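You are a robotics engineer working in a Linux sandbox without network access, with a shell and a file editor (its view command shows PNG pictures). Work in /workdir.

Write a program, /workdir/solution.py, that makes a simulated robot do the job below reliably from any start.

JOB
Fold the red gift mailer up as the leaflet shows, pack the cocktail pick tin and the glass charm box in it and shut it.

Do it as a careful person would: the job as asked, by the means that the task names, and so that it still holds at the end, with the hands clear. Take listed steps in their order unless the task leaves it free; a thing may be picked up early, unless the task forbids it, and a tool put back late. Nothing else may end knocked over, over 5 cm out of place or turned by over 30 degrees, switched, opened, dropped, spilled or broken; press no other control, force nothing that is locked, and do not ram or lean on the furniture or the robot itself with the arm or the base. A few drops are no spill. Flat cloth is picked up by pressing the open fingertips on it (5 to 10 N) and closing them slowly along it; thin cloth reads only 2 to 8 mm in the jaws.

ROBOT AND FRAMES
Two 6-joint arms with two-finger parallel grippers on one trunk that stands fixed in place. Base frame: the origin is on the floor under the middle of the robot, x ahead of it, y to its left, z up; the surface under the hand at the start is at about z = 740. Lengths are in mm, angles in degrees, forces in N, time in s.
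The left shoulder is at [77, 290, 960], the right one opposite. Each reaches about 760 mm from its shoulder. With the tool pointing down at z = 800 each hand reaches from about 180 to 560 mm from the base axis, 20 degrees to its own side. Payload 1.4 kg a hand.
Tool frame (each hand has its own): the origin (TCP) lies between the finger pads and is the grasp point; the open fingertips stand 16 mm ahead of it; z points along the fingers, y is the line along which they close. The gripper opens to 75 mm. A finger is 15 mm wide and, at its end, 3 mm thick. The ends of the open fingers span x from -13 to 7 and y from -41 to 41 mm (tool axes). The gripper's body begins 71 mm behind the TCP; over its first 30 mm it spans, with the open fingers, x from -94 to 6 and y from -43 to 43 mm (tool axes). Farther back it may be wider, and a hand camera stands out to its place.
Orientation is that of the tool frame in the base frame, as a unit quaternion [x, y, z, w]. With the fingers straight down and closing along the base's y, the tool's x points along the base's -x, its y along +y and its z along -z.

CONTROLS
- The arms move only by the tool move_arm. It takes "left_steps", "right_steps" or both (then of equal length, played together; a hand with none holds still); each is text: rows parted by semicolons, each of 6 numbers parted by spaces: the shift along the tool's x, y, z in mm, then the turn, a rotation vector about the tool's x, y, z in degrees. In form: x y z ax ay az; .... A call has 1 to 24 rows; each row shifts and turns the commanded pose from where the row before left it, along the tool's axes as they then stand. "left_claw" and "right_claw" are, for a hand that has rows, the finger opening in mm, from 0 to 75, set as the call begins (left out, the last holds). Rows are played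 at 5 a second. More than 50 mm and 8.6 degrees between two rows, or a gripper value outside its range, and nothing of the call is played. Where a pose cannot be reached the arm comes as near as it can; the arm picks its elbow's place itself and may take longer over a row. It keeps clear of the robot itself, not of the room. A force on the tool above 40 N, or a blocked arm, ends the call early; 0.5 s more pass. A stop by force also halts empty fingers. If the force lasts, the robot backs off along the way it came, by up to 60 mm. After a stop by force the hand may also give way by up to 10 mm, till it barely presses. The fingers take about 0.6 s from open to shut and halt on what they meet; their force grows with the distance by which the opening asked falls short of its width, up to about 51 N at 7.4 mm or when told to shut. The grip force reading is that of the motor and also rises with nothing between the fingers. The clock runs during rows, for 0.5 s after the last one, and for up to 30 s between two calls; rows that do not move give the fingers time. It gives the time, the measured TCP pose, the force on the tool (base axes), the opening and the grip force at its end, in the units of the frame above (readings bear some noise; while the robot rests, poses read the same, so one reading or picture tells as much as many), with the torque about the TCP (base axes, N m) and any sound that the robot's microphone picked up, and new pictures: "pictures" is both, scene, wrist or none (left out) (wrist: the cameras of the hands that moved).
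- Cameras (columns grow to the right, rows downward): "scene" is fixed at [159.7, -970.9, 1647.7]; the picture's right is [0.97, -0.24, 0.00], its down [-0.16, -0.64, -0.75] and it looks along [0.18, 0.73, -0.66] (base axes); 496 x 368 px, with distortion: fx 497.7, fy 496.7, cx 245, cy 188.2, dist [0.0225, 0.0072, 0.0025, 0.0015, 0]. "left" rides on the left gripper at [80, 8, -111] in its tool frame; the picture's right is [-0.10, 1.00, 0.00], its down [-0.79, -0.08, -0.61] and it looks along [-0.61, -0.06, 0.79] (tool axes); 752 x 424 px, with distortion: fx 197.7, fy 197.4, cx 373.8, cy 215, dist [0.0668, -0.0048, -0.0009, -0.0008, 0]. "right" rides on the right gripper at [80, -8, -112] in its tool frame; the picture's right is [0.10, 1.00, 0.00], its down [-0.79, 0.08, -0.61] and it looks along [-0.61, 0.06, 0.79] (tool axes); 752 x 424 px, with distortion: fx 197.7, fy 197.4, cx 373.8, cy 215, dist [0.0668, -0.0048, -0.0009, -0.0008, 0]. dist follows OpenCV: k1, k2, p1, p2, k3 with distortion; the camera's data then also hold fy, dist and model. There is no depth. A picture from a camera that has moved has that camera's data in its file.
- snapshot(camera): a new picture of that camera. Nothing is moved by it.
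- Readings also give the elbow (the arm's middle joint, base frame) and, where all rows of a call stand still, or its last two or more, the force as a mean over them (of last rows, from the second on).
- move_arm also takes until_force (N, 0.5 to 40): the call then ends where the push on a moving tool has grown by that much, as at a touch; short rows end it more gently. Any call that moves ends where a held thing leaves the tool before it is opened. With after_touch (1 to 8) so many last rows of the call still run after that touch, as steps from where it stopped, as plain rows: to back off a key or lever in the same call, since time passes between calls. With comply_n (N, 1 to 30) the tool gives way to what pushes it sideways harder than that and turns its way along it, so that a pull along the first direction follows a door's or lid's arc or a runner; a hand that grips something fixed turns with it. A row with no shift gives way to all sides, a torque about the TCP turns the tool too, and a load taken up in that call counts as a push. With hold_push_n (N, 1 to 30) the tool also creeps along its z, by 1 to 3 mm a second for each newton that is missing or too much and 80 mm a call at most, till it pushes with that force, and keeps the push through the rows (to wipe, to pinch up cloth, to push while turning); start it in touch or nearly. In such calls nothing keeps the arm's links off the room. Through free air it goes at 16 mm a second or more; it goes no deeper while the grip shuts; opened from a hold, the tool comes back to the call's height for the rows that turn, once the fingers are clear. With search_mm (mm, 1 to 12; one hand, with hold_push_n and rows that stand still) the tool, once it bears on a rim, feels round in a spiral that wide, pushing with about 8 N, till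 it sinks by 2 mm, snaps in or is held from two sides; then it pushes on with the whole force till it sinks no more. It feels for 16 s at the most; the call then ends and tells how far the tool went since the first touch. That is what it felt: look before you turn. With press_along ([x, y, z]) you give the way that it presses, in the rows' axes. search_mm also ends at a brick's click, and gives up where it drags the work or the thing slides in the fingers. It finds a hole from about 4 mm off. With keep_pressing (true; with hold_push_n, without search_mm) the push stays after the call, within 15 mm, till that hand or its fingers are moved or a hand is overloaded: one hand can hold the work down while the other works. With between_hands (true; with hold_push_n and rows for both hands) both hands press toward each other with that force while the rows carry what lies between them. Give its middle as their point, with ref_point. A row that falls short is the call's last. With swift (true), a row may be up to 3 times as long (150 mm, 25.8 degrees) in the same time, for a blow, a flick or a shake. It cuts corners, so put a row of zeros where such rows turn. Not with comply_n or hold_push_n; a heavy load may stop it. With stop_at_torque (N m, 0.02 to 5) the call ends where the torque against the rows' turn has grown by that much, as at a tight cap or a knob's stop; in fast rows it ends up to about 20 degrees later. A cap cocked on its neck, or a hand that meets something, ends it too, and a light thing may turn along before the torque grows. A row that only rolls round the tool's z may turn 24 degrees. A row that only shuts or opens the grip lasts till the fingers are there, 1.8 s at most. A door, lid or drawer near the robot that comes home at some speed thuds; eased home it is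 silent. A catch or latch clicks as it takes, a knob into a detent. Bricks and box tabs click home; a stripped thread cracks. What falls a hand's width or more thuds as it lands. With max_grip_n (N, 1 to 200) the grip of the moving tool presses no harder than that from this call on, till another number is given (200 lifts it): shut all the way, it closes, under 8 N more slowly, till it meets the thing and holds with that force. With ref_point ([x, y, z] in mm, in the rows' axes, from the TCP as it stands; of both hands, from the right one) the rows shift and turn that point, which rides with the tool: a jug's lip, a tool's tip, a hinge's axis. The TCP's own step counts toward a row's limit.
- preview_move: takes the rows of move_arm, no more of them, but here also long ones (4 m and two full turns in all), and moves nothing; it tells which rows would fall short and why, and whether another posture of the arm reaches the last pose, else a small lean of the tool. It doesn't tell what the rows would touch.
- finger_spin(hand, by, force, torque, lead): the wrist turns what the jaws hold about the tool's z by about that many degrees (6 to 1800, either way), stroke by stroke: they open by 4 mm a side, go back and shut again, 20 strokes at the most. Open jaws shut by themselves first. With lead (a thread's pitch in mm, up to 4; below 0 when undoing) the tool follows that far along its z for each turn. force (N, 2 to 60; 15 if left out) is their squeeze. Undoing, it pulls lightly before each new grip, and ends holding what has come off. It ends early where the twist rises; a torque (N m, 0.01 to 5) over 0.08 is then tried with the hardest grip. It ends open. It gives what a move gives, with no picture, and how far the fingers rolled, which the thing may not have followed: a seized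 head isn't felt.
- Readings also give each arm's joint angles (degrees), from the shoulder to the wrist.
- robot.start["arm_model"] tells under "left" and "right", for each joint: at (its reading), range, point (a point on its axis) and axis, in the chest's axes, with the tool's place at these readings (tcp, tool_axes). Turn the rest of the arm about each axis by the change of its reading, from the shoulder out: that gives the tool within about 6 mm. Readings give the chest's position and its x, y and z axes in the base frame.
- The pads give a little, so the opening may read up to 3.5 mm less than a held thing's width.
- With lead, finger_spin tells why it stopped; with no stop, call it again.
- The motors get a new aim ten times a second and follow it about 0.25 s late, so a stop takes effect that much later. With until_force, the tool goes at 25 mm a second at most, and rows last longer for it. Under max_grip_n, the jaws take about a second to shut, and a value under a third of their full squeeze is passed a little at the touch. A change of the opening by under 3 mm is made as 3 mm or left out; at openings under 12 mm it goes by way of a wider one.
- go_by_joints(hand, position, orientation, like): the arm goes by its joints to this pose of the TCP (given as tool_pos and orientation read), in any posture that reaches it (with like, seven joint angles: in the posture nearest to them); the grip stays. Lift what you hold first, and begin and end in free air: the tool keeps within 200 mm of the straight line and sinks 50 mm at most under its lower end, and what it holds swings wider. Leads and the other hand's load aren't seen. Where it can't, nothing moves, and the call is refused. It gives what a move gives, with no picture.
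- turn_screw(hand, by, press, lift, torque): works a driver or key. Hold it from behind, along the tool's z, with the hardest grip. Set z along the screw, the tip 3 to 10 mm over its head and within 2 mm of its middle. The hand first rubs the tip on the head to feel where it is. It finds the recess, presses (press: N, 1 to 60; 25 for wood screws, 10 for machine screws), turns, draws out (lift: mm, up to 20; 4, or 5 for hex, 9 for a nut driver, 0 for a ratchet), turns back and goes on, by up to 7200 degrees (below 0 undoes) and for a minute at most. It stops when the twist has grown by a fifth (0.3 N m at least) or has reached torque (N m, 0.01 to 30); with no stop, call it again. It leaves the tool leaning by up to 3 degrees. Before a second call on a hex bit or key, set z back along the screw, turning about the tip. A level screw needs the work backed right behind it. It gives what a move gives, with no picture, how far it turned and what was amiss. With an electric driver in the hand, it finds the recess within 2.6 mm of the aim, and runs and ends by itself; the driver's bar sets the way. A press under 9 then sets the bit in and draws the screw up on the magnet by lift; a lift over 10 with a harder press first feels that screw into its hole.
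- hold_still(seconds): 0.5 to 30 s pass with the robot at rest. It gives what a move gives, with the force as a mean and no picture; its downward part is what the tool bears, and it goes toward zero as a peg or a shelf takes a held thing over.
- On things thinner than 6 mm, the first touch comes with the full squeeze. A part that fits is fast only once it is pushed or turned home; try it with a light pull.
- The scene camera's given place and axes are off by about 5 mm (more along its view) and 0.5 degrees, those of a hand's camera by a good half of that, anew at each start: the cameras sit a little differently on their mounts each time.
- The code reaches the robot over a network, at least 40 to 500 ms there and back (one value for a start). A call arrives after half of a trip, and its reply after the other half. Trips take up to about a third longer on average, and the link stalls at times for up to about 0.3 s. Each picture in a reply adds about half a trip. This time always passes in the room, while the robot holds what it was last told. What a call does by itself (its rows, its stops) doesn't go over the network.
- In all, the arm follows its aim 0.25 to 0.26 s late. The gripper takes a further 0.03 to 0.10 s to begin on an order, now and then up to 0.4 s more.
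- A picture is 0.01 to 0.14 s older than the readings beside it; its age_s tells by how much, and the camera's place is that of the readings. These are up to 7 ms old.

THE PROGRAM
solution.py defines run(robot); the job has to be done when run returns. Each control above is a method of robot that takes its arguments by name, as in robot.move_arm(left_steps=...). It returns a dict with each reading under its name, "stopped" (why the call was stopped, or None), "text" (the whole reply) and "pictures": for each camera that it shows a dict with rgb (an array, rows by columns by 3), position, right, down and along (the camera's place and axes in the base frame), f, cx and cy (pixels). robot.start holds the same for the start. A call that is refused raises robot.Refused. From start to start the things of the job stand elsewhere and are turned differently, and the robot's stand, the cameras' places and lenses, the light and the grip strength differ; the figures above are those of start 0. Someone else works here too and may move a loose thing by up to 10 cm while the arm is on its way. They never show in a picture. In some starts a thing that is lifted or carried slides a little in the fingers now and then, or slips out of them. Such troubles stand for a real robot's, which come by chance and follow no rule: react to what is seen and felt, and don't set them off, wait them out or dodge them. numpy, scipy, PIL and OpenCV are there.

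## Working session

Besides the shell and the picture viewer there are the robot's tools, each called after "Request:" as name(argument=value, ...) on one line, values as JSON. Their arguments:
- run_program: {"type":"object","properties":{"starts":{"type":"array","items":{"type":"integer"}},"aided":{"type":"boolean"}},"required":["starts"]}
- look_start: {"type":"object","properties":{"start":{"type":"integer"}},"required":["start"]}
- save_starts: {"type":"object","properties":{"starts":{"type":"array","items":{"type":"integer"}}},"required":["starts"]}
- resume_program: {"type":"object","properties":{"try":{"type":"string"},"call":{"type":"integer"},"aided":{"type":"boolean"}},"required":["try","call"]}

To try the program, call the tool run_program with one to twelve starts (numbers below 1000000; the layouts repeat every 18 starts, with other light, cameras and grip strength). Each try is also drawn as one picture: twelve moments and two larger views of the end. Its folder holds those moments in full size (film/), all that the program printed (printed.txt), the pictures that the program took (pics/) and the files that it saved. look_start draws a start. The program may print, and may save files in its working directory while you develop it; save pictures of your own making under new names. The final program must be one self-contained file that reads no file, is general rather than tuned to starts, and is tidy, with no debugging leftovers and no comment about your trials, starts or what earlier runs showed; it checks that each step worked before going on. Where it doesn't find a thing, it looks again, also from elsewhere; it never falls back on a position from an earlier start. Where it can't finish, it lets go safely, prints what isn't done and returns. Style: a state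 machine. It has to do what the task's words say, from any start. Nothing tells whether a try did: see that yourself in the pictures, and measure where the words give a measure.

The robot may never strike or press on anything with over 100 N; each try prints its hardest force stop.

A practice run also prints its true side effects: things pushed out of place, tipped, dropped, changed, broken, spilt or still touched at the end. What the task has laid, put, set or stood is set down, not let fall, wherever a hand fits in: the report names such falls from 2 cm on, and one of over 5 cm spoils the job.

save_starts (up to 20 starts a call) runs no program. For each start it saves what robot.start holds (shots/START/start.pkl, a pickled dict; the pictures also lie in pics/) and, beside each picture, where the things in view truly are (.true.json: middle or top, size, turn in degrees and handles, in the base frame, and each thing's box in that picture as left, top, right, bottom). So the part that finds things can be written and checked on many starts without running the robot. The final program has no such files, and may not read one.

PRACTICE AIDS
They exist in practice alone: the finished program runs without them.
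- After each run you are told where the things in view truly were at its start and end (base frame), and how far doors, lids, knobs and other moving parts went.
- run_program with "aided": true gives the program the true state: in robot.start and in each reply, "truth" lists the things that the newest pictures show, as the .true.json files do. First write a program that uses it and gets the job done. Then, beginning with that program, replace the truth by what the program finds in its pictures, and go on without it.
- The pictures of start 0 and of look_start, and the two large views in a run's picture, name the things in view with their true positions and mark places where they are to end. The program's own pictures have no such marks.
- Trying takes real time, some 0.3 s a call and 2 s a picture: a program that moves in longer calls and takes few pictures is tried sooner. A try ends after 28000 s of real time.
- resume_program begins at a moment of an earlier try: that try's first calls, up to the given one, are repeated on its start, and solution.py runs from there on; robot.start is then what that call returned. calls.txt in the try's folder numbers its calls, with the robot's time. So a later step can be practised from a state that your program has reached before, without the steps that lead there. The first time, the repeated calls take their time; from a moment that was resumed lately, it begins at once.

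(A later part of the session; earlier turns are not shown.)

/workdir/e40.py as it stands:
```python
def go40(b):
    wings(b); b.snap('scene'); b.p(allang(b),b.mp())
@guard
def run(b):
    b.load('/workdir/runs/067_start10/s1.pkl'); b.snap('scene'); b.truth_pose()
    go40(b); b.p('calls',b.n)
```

```bash
cd /workdir && ls && wc -l lib1.py st.py e40.py dry.py model.py plan.py && cat lib1.py
```

```text
avg.npy
cam.py
col0.py
col1.py
col2.py
colS.pkl
colx.npy
crop.py
dry.py
e1.py
e10.py
e11.py
e12.py
e13.py
e14.py
e15.py
e16.py
e17.py
e18.py
e19.py
e2.py
e20.py
e21.py
e22.py
e23.py
e24.py
e25.py
e26.py
e27.py
e28.py
e29.py
e3.py
e30.py
e31.py
e32.py
e33.py
e34.py
e35.py
e36.py
e37.py
e38.py
e39.py
e4.py
e40.py
e5.py
e6.py
e7.py
e8.py
e9.py
fit0.py
fit1.py
fits.pkl
geo0.py
kin.py
lastpics.py
lay.pkl
lg.py
lib0.py
lib1.py
model.py
mont.py
o.sh
out.txt
pics
plan.py
runs
shots
solution.py
st.py
start0
t1.py
t10.py
t11.py
t12.py
t13.py
t14.py
t15.py
t2.py
t3.py
t4.py
t5.py
t6.py
t7.py
t8.py
t9.py
v
  337 lib1.py
  187 st.py
    6 e40.py
   62 dry.py
   25 model.py
   50 plan.py
  667 total
import numpy as np, cv2, pickle, time, json
from scipy.spatial.transform import Rotation as Rot
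from scipy.ndimage import map_coordinates, gaussian_filter
np.set_printoptions(precision=1, suppress=True, linewidth=220)
SIDES=('left','right'); J6=[0,1,3,4,5,6]; A=lambda *x: np.array(x,float)
def rv(v):
    v=np.radians(np.asarray(v,float)); t=np.sqrt(v@v)
    if t<1e-12: return np.eye(3)
    a=v/t; K=np.array([[0,-a[2],a[1]],[a[2],0,-a[0]],[-a[1],a[0],0]]); return np.eye(3)+np.sin(t)*K+(1-np.cos(t))*K@K
def lg(R): return np.degrees(cv2.Rodrigues(R)[0].ravel())
def unit(v): v=np.array(v,float); return v/np.linalg.norm(v)
def frame(z,x):
    z=unit(z); x=unit(np.array(x,float)-np.dot(x,z)*z); return np.column_stack([x,np.cross(z,x),z])
DOWN=frame([0,0,-1],[-1,0,0]); TIP=A(0,0,16)
KP=A(80,80,80,10,10,10); FLEX=A(.05,.03,.08,.55,.3,.3); FR=A(.4,.8,.6,.45,.45,.35)
class Arm:
    def __init__(s,m,chest):
        s.at=np.array(m['at'])[J6]; s.P=np.array(m['point'])[J6]+chest; s.A=np.array(m['axis'])[J6]; s.A/=np.linalg.norm(s.A,axis=1)[:,None]
        s.tcp=np.array(m['tcp'])+chest; s.R=Rot.from_matrix(np.array(m['tool_axes']).T).as_matrix(); s.rng=np.array(m['range'])[J6]
    def fk(s,q,full=False):
        R=np.eye(3); t=np.zeros(3); P=[];Ax=[]
        for i in range(6):
            P.append(R@s.P[i]+t); Ax.append(R@s.A[i])
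            Q=rv(s.A[i]*(q[i]-s.at[i])); t=t+R@(s.P[i]-Q@s.P[i]); R=R@Q
        return (R@s.tcp+t,R@s.R)+((np.array(P),np.array(Ax)) if full else ())
    def jac(s,q):
        p,R,P,Ax=s.fk(q,True); return p,R,np.vstack([np.cross(Ax,p-P).T*np.pi/180,Ax.T])
    def ik(s,p,R,q):
        q=np.array(q,float); W=A(1,1,1,3,3,3)
        for it in range(40):
            p0,R0,J=s.jac(q); e=np.r_[p-p0,lg(R@R0.T)]*W
            if e@e<1e-4: break
            J=J*W[:,None]; d=np.linalg.solve(J.T@J+1e-3*np.eye(6),J.T@e); q+=d*min(1,25/abs(d).max())
        return q,np.sqrt(e@e)
    def margin(s,q): return np.minimum(q-s.rng[:,0],s.rng[:,1]-q)
    def sag(s,q):
        p,R,P,Ax=s.fk(q,True)
        ms=[(1,1.2,(P[1]+P[2])/2),(2,1.0,(P[2]+P[3])/2),(3,0.45,P[4]),(4,0.4,P[5]),(5,0.7,P[5]+R[:,2]*40)]
        return np.array([sum(m*((c[0]-P[i,0])*Ax[i,1]-(c[1]-P[i,1])*Ax[i,0]) for j,m,c in ms if j>=i) for i in range(6)])*9.81e-3*A(0,.03,.08,.55,.3,0)
def camRt(p): return np.column_stack([p['right'],p['down'],p['along']]),np.array(p['position'],float)
def proj(p,X,Rt):
    X=(np.asarray(X,float)-Rt[1])@Rt[0]; z=np.maximum(X[...,2],1)
    x=X[...,0]/z; y=X[...,1]/z; k1,k2,p1,p2,k3=p['dist']; r2=np.minimum(x*x+y*y,9)
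    g=1+k1*r2+k2*r2**2+k3*r2**3
    return np.stack([p['f']*(x*g+2*p1*x*y+p2*(r2+2*x*x))+p['cx'],p['fy']*(y*g+p1*(r2+2*y*y)+2*p2*x*y)+p['cy']],-1)
HALF=[(0,-109.5),(5,-110.8),(8.7,-114.5),(10,-119.5),(90,-119.5),(90,-117),(115,-116),(141,-102),(141,-59),(141,-56.5),(156.3,-56.5),(156.3,-53),(163,-52.5),(223,-50),
 (223,50),(163,52.5),(156.3,53),(156.3,56.5),(141,56.5),(141,59),(141,101),(116,115),(90,117),(90,119.5),(82.3,119.5),(100,125.5),(118,141),(134.5,166),(134.5,201),(82.3,219),(82.3,228),(77,228),(77,262),(74,273),(66,280),(55,283),(0,283)]
def samples(half,step=4):
    P=np.array(half,float); P=np.vstack([P,(P*[-1,1])[::-1][1:-1]]); pts=[];nr=[]
    for i in range(len(P)):
        a,b=P[i],P[(i+1)%len(P)]; L=np.linalg.norm(b-a)
        if L<9: continue
        k=int((L-4)//step)+1; d=(b-a)/L
        for t in np.linspace(3,L-3,k): pts.append([*(a+t*d),2.5]); nr.append([d[1],-d[0],0])
    return np.array(pts),np.array(nr)
BX,BN=samples(HALF)
def edges(p,X,N,Rt,rng,ch):
    q=proj(p,X,Rt); n=proj(p,X+0.5*N,Rt)-q
    T=np.cross(N,[0,0,1.]); t=proj(p,X+0.5*T,Rt)-q; t/=np.linalg.norm(t,axis=1)[:,None]+1e-9
    m=np.stack([t[:,1],-t[:,0]],1); m*=np.sign((m*n).sum(1))[:,None]
    s=np.arange(-rng-3,rng+3.01,0.5); g=q[:,None]+s[None,:,None]*m[:,None]; H,W=ch[0].shape; Xc=(X-Rt[1])@Rt[0]
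    ok=(g[...,0].min(1)>1)&(g[...,0].max(1)<W-2)&(g[...,1].min(1)>1)&(g[...,1].max(1)<H-2)&(Xc[:,2]>0.3*np.linalg.norm(Xc,axis=1))
    r,G=[map_coordinates(c,[g[...,1],g[...,0]],order=1,mode='nearest') for c in ch]
    d=r[:,:-4]-r[:,4:]; d=d[:,4:-4]; k=d.argmax(1); i=np.arange(len(k))
    kk=np.clip(k,1,d.shape[1]-2); a,b,c=d[i,kk-1],d[i,kk],d[i,kk+1]
    off=s[kk+6]+0.5*np.clip(0.5*(a-c)/np.minimum(a-2*b+c,-1e-6),-1,1)
    ok&=(k==kk)&(r[i,kk+1]>0.42)&(r[i,kk+11]<0.36)&(G[i,kk+11]>0.9*G[i,kk+1])&(b>0.08)
    return ok,q+off[:,None]*m,m
def chans(p):
    f=gaussian_filter(p['rgb'].astype(np.float32),(0.7,0.7,0)); return (f[...,0]-f[...,1])/(f[...,0]+10),f[...,1]
def fitcam(p,X,N,Rt,rngs=(20,12,7,4,3,3)):
    R,t=Rt; ch=chans(p)
    for rng in rngs:
        ok,e,m=edges(p,X,N,(R,t),rng,ch)
        if ok.sum()<20: return None
        for it in range(3):
            def res(x): return ((proj(p,X[ok],(rv(x[3:])@R,t+x[:3]))-e[ok])*m[ok]).sum(1)
            r0=res(np.zeros(6)); J=np.stack([(res(np.eye(6)[k]*0.01)-r0)/0.01 for k in range(6)],1)
            w=1/(1+(r0/(0.2*rng))**2); Hs=J.T@(w[:,None]*J); x=-np.linalg.solve(Hs+0.01*np.eye(6),J.T@(w*r0))
            R=rv(x[3:])@R; t=t+x[:3]
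    return (R,t),ok,r0,Hs
class Bot:
    def __init__(s,robot):
        s.r=robot; s.last=robot.start; s.log=[robot.start]; s.out=open('out.txt','w'); s.n=0
        s.arm={h:Arm(robot.start['arm_model'][h],A(0,0,960)) for h in SIDES} if 'arm_model' in robot.start else None
        s.cmd={h:s.meas(h) for h in SIDES}
        s.cal={h:np.zeros(12) for h in SIDES}; s.obs={h:[] for h in SIDES}; s.loc={h:np.zeros(3) for h in SIDES}
        s.aim={}; s.qaim={}; s.tau={h:np.zeros(6) for h in SIDES}; s.Fi={h:np.zeros(3) for h in SIDES}; s.ff=1; s.fr={h:np.zeros(6) for h in SIDES}; s.bias={h:np.zeros(6) for h in SIDES}; s.T={}; s.note(robot.start)
    def dump(s,name):
        pickle.dump({k:getattr(s,k) for k in ('tau','arm','cmd','cal','obs','loc','T','M','n','aim','qaim','fr','bias','Fi')}|{'arm':{h:vars(a) for h,a in s.arm.items()}},open(name+'.pkl','wb'))
    def load(s,path):
        d=pickle.load(open(path,'rb')); s.__dict__.update(d); s.arm={}
        for h in SIDES: s.arm[h]=Arm.__new__(Arm); s.arm[h].__dict__.update(d['arm'][h])
    def p(s,*a): print(*a,file=s.out,flush=True)
    def note(s,r):
        for t in r.get('truth',[]): s.T[t['name'].replace('red gift mailer ','')]=dict(t,n=s.n)
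    def call(s,name,**kw):
        r=getattr(s.r,name)(**kw); s.log.append(r); s.n+=1; s.note(r)
        if 'left_tool_pos' in r: s.last=r
        return r
    def truth_pose(s):
        m=s.T['red gift mailer']; s.M=(A(*m['centre'][:2],740),rv([0,0,m['yaw']]))
    def W(s,*u): return s.M[0]+s.M[1]@A(*u)
    def meas(s,h,r=None):
        r=r or s.last; return np.array(r[h+'_tool_pos'],float),Rot.from_quat(r[h+'_orientation']).as_matrix()
    def q(s,h,r=None): return np.array((r or s.last)[h+'_joint angles'])[J6]
    def true(s,h,r=None):
        a=s.arm[h]; p,R=s.meas(h,r); q,_=a.ik(p,R,s.q(h,r)); p,R=a.fk(q+s.cal[h][:6]+a.sag(q)-(s.tau[h]*FLEX if r is None else 0)); return p+s.loc[h],R
    def tip(s,h,y=0):
        p,R=s.true(h); return s.M[1].T@(p+R@(TIP+[0,y,0])-s.M[0])
    def toread(s,h,p,R,q):
        a=s.arm[h]; qt,e=a.ik(p-s.loc[h],R,q+s.cal[h][:6]); q=qt-s.cal[h][:6]-a.sag(qt); return *a.fk(q),q,e
    def camera(s,h,pic,r=None):
        p0,R0=s.meas(h,r); C,c=camRt(pic); p,R=s.true(h,r); m=s.cal[h][6:]
        return R@rv(m[3:])@R0.T@C, p+R@(R0.T@(c-p0)+m[:3])
    def calib(s,h,pic,X=None,N=None):
        X=BX if X is None else X; N=BN if N is None else N
        f=fitcam(pic,X@s.M[1].T+s.M[0],N@s.M[1].T,s.camera(h,pic))
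        if f is None or np.median(abs(f[2]))>.5: s.p('calib failed'); return
        s.obs[h].append((f[0],f[3],{k:pic[k] for k in pic if k!='rgb'},{k:v for k,v in s.last.items() if k.startswith(h)}))
        sig=A(2,2,2,3.5,2,3,.7,.7,1.5,.3,.3,.3)
        def res(x):
            s.cal[h]=x; o=[x/sig]
            for (C,c),H,p,r in s.obs[h]:
                C1,c1=s.camera(h,p,r); e=np.r_[c1-c,lg(C1@C.T)]
                Cv=np.linalg.inv(H)*1.+np.diag(A(1,1,1,.2,.2,.2)**2); o.append(np.linalg.solve(np.linalg.cholesky(Cv),e))
            return np.concatenate(o)
        x=s.cal[h].copy()
        for it in range(2):
            r0=res(x); J=np.stack([(res(x+np.eye(12)[k]*.05)-r0)/.05 for k in range(12)],1); x=x-np.linalg.lstsq(J,r0,rcond=None)[0]
        r0=res(x); s.p('calib',h,f[1].sum(),x,r0[-6:])
    def rows(s,h,way,lin,ang):
        a=s.arm[h]; cp,cR=s.cmd[h]; out=[]
        if s.aim.get(h) is None:
            p,R=s.true(h); s.aim[h]=(p+R@TIP,R,np.zeros(3))
        p,R,F=s.aim[h]; q=s.q(h); qp=s.toread(h,p-R@TIP,R,q)[2]
        for w_ in way:
            p1,R1=w_[:2]; F1=w_[2] if len(w_)>2 else np.zeros(3)
            w=lg(R.T@R1); k=max(1,int(np.ceil(max(np.linalg.norm(p1-p)/lin,np.linalg.norm(w)/ang,np.linalg.norm(F1-F)/2.5)-.05)))
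            for i in range(1,k+1):
                Ri=R@rv(w*i/k); pi=p+(p1-p)*i/k; _,_,q,e=s.toread(h,pi-Ri@TIP,Ri,q)
                t,Q,P,Ax=a.fk(q,True)
                tau=np.cross(Ax,t+Q@TIP-P)@(F+(F1-F)*i/k)/1000
                t1,Q1=a.fk(q+np.degrees(tau/KP)); sc=min(1,118/(np.linalg.norm(t1-t)+1e-6),22.5/(np.linalg.norm(lg(Q.T@Q1))+1e-6)); tau=tau*sc
                s.fr[h]=np.clip(s.fr[h]+(q-qp)*2,-FR,FR); qp=q
                s.tau[h]=tau; qc=q+np.degrees(tau/KP)+tau*FLEX+s.fr[h]*s.ff+s.bias[h]; np_,nR=a.fk(qc)
                if e>.5 or a.margin(qc).min()<5: s.p('  LIMIT',h,qc,round(e,1))
                d=np.r_[cR.T@(np_-cp),lg(cR.T@nR)]; m=int(np.ceil(max(np.linalg.norm(d[:3])/49,np.linalg.norm(d[3:])/8.5,.1)))
                for _ in range(m):
                    out.append(np.r_[cR.T@(np_-cp)/(m-_),d[3:]/m]); cp=cp+cR@out[-1][:3]; cR=cR@rv(d[3:]/m)
            p,R,F=p1,R1,F1
        s.aim[h]=(p,R,F); s.qaim[h]=q
        return out
    def P(s,u,R,F=(0,0,0),y=0):
        return (s.M[0]+s.M[1]@(np.array(u,float)-R[:,1]*y),s.M[1]@R,s.M[1]@np.array(F,float))
    def go(s,left=None,right=None,lin=35,ang=7.5,still=0,again=2,**kw):
        rows={h:s.rows(h,w if isinstance(w,list) else [w],lin,ang) for h,w in (('left',left),('right',right)) if w is not None}
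        n=max(len(r) for r in rows.values())+still
        for h in rows: rows[h]+= [np.zeros(6)]*(n-len(rows[h]))
        pics=kw.pop('pictures',None)
        for i in range(0,n,24):
            a={h+'_steps':';'.join(' '.join('%.3f'%x for x in r) for r in rows[h][i:i+24]) for h in rows}
            if pics and i+24>=n: a['pictures']=pics
            s.call('move_arm',**a,**kw)
            for h in rows:
                p,R=s.cmd[h]
                for r in rows[h][i:i+24]: p=p+R@r[:3]; R=R@rv(r[3:])
                s.cmd[h]=(p,R)
            ex=[l for l in s.last['text'].split('\n') if not any(l.startswith(k) for k in ('clock','left_','right_','chest','left joints allow','right joints allow'))]
            if ex: s.p('   >>',ex)
            if s.last['stopped'] or any('out of reach' in l for l in ex):
                for h in rows: s.cmd[h]=s.meas(h); s.aim[h]=None; s.tau[h]=np.zeros(6)
                if 'left the tool' in str(s.last['stopped']) and again:
                    last=lambda w:w[-1] if isinstance(w,list) else w
                    return s.go(last(left),last(right),lin,ang,still,again=again-1,**kw,**({'pictures':pics} if pics else {}))
                raise Halt
            s.last['cmd']=dict(s.cmd); s.last['fr']=dict(s.fr); s.last['aim']=dict(s.aim)
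        return s.last
    def settle(s,h,u,R,n=2,tol=1,y=0,**kw):
        s.go(**{h:s.P(u,R,y=y)},**kw)
        for i in range(n):
            if np.linalg.norm(u-s.tip(h,y))<tol: break
            q=s.arm[h].ik(*s.meas(h),s.q(h))[0]; s.bias[h]=s.bias[h]+(s.qaim[h]-q)*.8; s.go(**{h:s.P(u,R,y=y)})
    def force(s,h):
        a=s.arm[h]; q=a.ik(*s.meas(h),s.q(h))[0]; qc=a.ik(*s.cmd[h],q)[0]; t,Q,P,Ax=a.fk(q,True)
        J=np.cross(Ax,t+Q@TIP-P)/1000/KP[:,None]; w=1/FR
        return s.M[1].T@np.linalg.lstsq(J*w[:,None],np.radians(qc-q-s.bias[h])*w,rcond=None)[0]
    def ang(s):
        return ' '.join(''.join(w[0] for w in k.split())+'=%d'%t['now'] for k,t in sorted(s.T.items()) if 'now' in t and t['n']==s.n and abs(t['now'])>.5)
    def show(s,tag='',hs=SIDES,y=0):
        o=f"{s.n} {tag}"
        for h in hs:
            p,R=s.true(h); Q=s.M[1].T
            o+=f" | {h[0]} {s.tip(h,y)}"+(f" e{Q@(p+R@TIP-s.aim[h][0])}" if s.aim.get(h) else '')+f" F{s.force(h)}"
        m=s.T['red gift mailer']; d=s.M[1].T@(m['centre']-s.M[0])
        s.p(o,'|',s.ang(),'M(%d %d %d %d %d)'%(*d.round(),m['yaw'],m['tilt']) if m['n']==s.n else '')
    def snap(s,c): return s.call('snapshot',camera=c)['pictures'][c]
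    def save(s): pickle.dump(s.log,open('log.pkl','wb'))
def tool(az,tilt,xaz):
    """Fingers point down, leaning so that they aim toward azimuth az by tilt; tool x (camera side) toward azimuth xaz."""
    a=np.radians(az); return rv(A(np.sin(a),-np.cos(a),0)*tilt)@frame([0,0,-1],[np.cos(np.radians(xaz)),np.sin(np.radians(xaz)),0])
PARK={'left':(A(330,330,900),DOWN),'right':(A(330,-330,900),DOWN)}
def prologue(b):
    b.truth_pose(); b.go(**PARK,left_claw=0,right_claw=0,pictures='scene')
    for h,sg in (('left',-1),('right',1)):
        for u,R in (([sg*60,40,100],tool(90,10,-90+sg*20)),([sg*20,60,70],tool(90+sg*80,25,-90+sg*80)),([sg*10,20,80],tool(90-sg*40,15,-90-sg*30)),([sg*60,0,60],tool(90,30,-90))):
            b.go(**{h:b.P(u,R)},pictures='wrist',still=1); b.calib(h,b.last['pictures'][h])
        b.go(**{h:PARK[h]})
def cs(a): return np.cos(np.radians(a)),np.sin(np.radians(a))
def scoop(b,h,edge,az,r0,xaz,steps,t0=10,F=5,y0=16,tag='scoop'):
    """edge: point on the free edge; az: way to the hinge; steps: (angle, radius, push, tilt)"""
    d=A(*cs(az),0); E=A(*edge,0); Z=A(0,0,1); R=tool(az,t0,xaz); y=-y0*np.sign(R[:,1]@d)
    b.go(**{h:b.P(E-10*d+20*Z,R,y=y),h+'_claw':30})
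    b.settle(h,E-9*d+8*Z,R,y=y,n=1)
    b.go(**{h:b.P(E-8*d,R,-3*Z,y)},lin=3,still=1); z0=b.tip(h,y)[2]
    b.go(**{h:[b.P(E-7*d+z0*Z,R,-1.5*Z,y),b.P(E+z0*Z,R,F*d-1.5*Z,y)]},lin=3); b.show(tag+' push',[h],y)
    E=E+d*((b.tip(h,y)-E)@d)+z0*Z
    way=[]
    for a,r,f,t in steps:
        c,s=cs(a); e=-d*c+Z*s; way.append(b.P(E+r0*d+r*e,tool(az,t,xaz),-f*e,y))
    b.go(**{h:way},lin=6); b.show(tag+' lift',[h],y)
    return y
class W:
    """Waypoint: fingertip u, tool R, set force F, finger offset y, constrained direction n."""
    def __init__(s,u,R,F=(0,0,0),y=0,n=None): s.u=np.array(u,float); s.R=R; s.F=np.array(F,float); s.y=y; s.n=None if n is None else unit(n)
def stiff(b,h):
    t,Q,P,Ax=b.arm[h].fk(b.q(h),True); J=np.cross(Ax,t+Q@TIP-P)@b.M[1]/1000
    return np.linalg.inv(J.T@(J/KP[:,None]))/1000
def track(b,left=None,right=None,cap=8,gain=.8,keep=False,tag=None,lin=12,hold=None,**kw):
    ways={h:(w if isinstance(w,list) else [w]) for h,w in (('left',left),('right',right)) if w is not None}
    if not hasattr(b,'Fi'): b.Fi={h:np.zeros(3) for h in SIDES}
    for h in ways:
        if not keep and h!=hold: b.Fi[h]=np.zeros(3)
    for i in range(max(len(w) for w in ways.values())):
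        cur={h:w[min(i,len(w)-1)] for h,w in ways.items()}; a={}
        for h,w in cur.items():
            u=w.u
            if w.n is not None: u=u+w.n*((b.tip(h,w.y)-u)@w.n if getattr(w,'float',False) else 0); b.Fi[h]-=w.n*(b.Fi[h]@w.n)
            a[h]=b.P(u,w.R,w.F+b.Fi[h],w.y)
        b.go(**a,lin=lin,**kw)
        for h,w in cur.items():
            e=w.u-b.tip(h,w.y); Pn=np.eye(3) if w.n is None else np.eye(3)-np.outer(w.n,w.n)
            F=b.Fi[h]+gain*Pn@stiff(b,h)@Pn@e; b.Fi[h]=F*min(1,cap/(np.linalg.norm(F)+1e-9))
        if tag is not None: b.p(b.n,tag,*[f'{h[0]} {b.tip(h,w.y)} e{b.tip(h,w.y)-w.u} Fi{b.Fi[h]}' for h,w in cur.items()],b.ang(),b.mp())
def _mp(s):
    m=s.T['red gift mailer']; d=s.M[1].T@(m['centre']-s.M[0]); y0=np.degrees(np.arctan2(s.M[1][1,0],s.M[1][0,0]))
    return 'M(%d %d %d y%d t%d)'%(*d.round(),round(m['yaw']-y0),m['tilt']) if m['n']==s.n else ''
Bot.mp=_mp
def tool2(tu,tv,xaz):
    """Fingers aim tu degrees toward +u and tv toward +v."""
    z=unit([np.tan(np.radians(tu)),np.tan(np.radians(tv)),-1]); return tool(np.degrees(np.arctan2(z[1],z[0])),np.degrees(np.arccos(-z[2])),xaz)
def low(R): return 1+max(-7*R[2,0],6*R[2,0])
def engage(b,h,edge,az,R,F=6,y0=31,tag=None):
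    d=A(*cs(az),0); E=A(*edge,0); Z=A(0,0,1); y=-y0*np.sign(R[:,1]@d); z0=low(R)
    b.go(**{h:b.P(E-8*d+20*Z,R,y=y),h+'_claw':2*y0-2})
    b.settle(h,E-7*d+(z0+5)*Z,R,y=y,n=1)
    b.go(**{h:b.P(E-6*d+z0*Z,R,-4*Z,y)},lin=3,still=1); z0=b.tip(h,y)[2]
    for f,fz in ((1,3),(3,3),(F,3),(F,1)):
        b.go(**{h:b.P(E+z0*Z,R,f*d-fz*Z,y)},lin=3)
    if tag: b.show(tag+' push z0=%.1f'%z0,[h],y)
    return y,E+d*((b.tip(h,y)-E)@d)+z0*Z
def guard(f):
    def run(robot):
        b=Bot(robot)
        try: f(b)
        except Halt: b.p('HALT')
        b.dump('s1'); b.save()
    return run
class Halt(Exception): pass
def press(b,h,uv,R,N=18,op=0,z=2.5):
    b.go(**{h:b.P([*uv,20],R),h+'_claw':op})
    b.go(**{h:b.P([*uv,z],R,[0,0,-2])},lin=8)
    u=b.tip(h); b.go(**{h:b.P(u,R,[0,0,-N])}); b.Fi[h]=np.zeros(3)
    return W(b.tip(h),R,[0,0,-N],n=[0,0,1])
def blade(az,under,lean,xaz): return tool(az,under,xaz)@rv([0,-lean,0])
def yo(R,az,op): return -(op/2+1)*np.sign(R[:,1]@A(*cs(az),0))
HAND={1:'right',-1:'left'}; Z=A(0,0,1)
def tr(b,ways,**kw): track(b,ways.get('left'),ways.get('right'),**kw)
def lift(b,*hs,dz=25):
    for h in hs: b.Fi[h]=np.zeros(3)
    R={h:b.M[1].T@b.aim[h][1] for h in hs}
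    b.go(**{h:[b.P(b.tip(h),R[h]),b.P(b.tip(h)+dz*Z,R[h])] for h in hs})
def drag(b,X,Y,yaw,N=9,tag=None):
    Rs={HAND[s]:blade(0,0,22,90-90*s) for s in (1,-1)}; U={HAND[s]:A(140*s,-22,3) for s in (1,-1)}
    b.go(**{h:b.P(U[h]+30*Z,Rs[h]) for h in SIDES},left_claw=0,right_claw=0)
    b.go(**{h:b.P(U[h]+2*Z,Rs[h],-2*Z) for h in SIDES},lin=8)
    b.go(**{h:b.P(b.tip(h),Rs[h],-N*Z) for h in SIDES}); U={h:b.tip(h) for h in SIDES}
    o,Q=b.M; y0=np.degrees(np.arctan2(Q[1,0],Q[0,0])); d=A(X,Y,740)-o; k=int(max(np.linalg.norm(d)/25,abs(yaw-y0)/7))+1
    for h in SIDES: b.Fi[h]=np.zeros(3)
    for t in list(np.arange(1,k+1)/k)+[1]*5:
        b.M=(o+d*t,rv([0,0,y0+(yaw-y0)*t])); e={h:(U[h]-b.tip(h))*[1,1,0] for h in SIDES}
        if t==1 and max(np.linalg.norm(x) for x in e.values())<4: break
        tr(b,{h:W(U[h],Rs[h],-N*Z+.4*N*e[h]/max(4,np.linalg.norm(e[h])),n=Z) for h in SIDES},keep=True,cap=4,tag=tag)
    lift(b,*SIDES); b.truth_pose(); b.p('dragged',b.M[0],b.T['red gift mailer']['yaw'])
def engage(b,h,edge,az,R,F=6,op=60,tag=None):
    d=A(*cs(az),0); E=A(*edge,0); y=yo(R,az,op); z0=low(R)
    b.go(**{h:b.P(E-13*d+20*Z,R,y=y),h+'_claw':op})
    b.settle(h,E-13*d+(z0+5)*Z,R,y=y,n=1)
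    b.go(**{h:b.P(E-13*d+z0*Z,R,-6*Z,y)},lin=3,still=1); t0=b.tip(h,y); z0=t0[2]
    b.go(**{h:[b.P(E-10*d+z0*Z,R,-3*Z,y),b.P(E-3*d+z0*Z,R,2*d-3*Z,y)]+[b.P(E+z0*Z,R,f*d-3*Z,y) for f in np.arange(2,F+.1,.7)]},lin=1.5); t1=b.tip(h,y)
    b.go(**{h:b.P(E+z0*Z,R,F*d-Z,y)},lin=3); t=b.tip(h,y)
    if tag: b.p(b.n,tag,*['(%.1f %.1f)'%((x-E)@d,x[2]) for x in (t0,t1,t)],b.mp())
    return y,E+d*((t-E)@d)+z0*Z
def yaw_of(b): return np.degrees(np.arctan2(b.M[1][1,0],b.M[1][0,0]))
def fold(b,h,C,e0,t0,r,angles,R,F,y,hold=None,f=0,slack=12,tag=None,cap=9,give=(1,1),side=lambda a:0,**kw):
    """Carries the fingertip round the hinge through C; e0, t0: radial and tangent at 0; F(a): push toward the hinge."""
    e0=np.array(e0,float); t0=np.array(t0,float); ax=np.cross(e0,t0); rad=r if callable(r) else (lambda a:r); dr=dx=0
    for a in angles:
        c,s=cs(a); e=e0*c+t0*s; t=t0*c-e0*s; Ra=R(a) if callable(R) else R
        w={h:b.P(C+(rad(a)+dr)*e+dx*ax,Ra,f*t-(F(a) if callable(F) else F)*e+side(a),y)}
        if hold: w[hold[0]]=b.P(hold[1].u,hold[1].R,hold[1].F+b.Fi[hold[0]],hold[1].y)
        b.go(**w,lin=12,**kw); p=b.tip(h,y)-C; an=np.degrees(np.arctan2(p@t0,p@e0)); an=a+(an-a+180)%360-180; rr=np.hypot(p@t0,p@e0)
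        f=np.clip(f+.7*(t@stiff(b,h)@t)*np.radians(a-an)*rr,-2,cap); dr=np.clip(give[0]*(rr-rad(a)),-slack,slack); dx=np.clip(give[1]*(p@ax),-slack,slack)
        if hold:
            g,H=hold; Pn=np.eye(3)-np.outer(H.n,H.n); G=b.Fi[g]+.8*Pn@stiff(b,g)@Pn@(H.u-b.tip(g,H.y)); b.Fi[g]=G*min(1,8/(np.linalg.norm(G)+1e-9))
        if tag: b.p(b.n,tag,'%d: %.0f r%+.1f x%+.1f f%.1f'%(a,an,rr-rad(a),p@ax,f),b.ang(),b.mp())
    return f
def flick(b,h,C,e0,t0,r,angles,R,F,f,y,side=lambda a:0,lin=14,**kw):
    e0=np.array(e0,float); t0=np.array(t0,float); w=[]
    for a in angles:
        c,s=cs(a); e=e0*c+t0*s; t=t0*c-e0*s
        w.append(b.P(C+r*e,R(a) if callable(R) else R,f(a)*t-F(a)*e+side(a),y))
    b.go(**{h:w},lin=lin,**kw); p=b.tip(h,y)-C
    return np.degrees(np.arctan2(p@t0,p@e0)),np.hypot(p@t0,p@e0)-r
def now(b,k): return b.T[k]['now']
def bwang(b):
    m=b.T['red gift mailer']; Q=rv([0,0,m['yaw']]); t=b.T['lid']; p=Q.T@(np.array(t['centre'])-m['centre']); c,s=cs(t['now'])
    return np.degrees(np.arctan2(p[2],p[1]-56.5)-np.arctan2(54.75*s,63+54.75*c))
Bot.exp=lambda s,*a,**k: None
def claw(b,h,op,n=3,**kw):
    b.call('move_arm',**{h+'_steps':';'.join(['0 0 0 0 0 0']*n),h+'_claw':op},**kw)
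    if b.last['stopped']: b.p('claw stopped',b.last['stopped']); b.cmd[h]=b.meas(h)
def press(b,h,uv,R,N=18,op=0,z=2.5):
    b.settle(h,A(*uv,z+9),R,n=1,tol=2,**{h+'_claw':op})
    b.go(**{h:b.P([*uv,z],R,[0,0,-3])},lin=6)
    u=b.tip(h); b.go(**{h:b.P(u,R,[0,0,-N])}); b.Fi[h]=np.zeros(3)
    return W(b.tip(h),R,[0,0,-N],n=[0,0,1])
```

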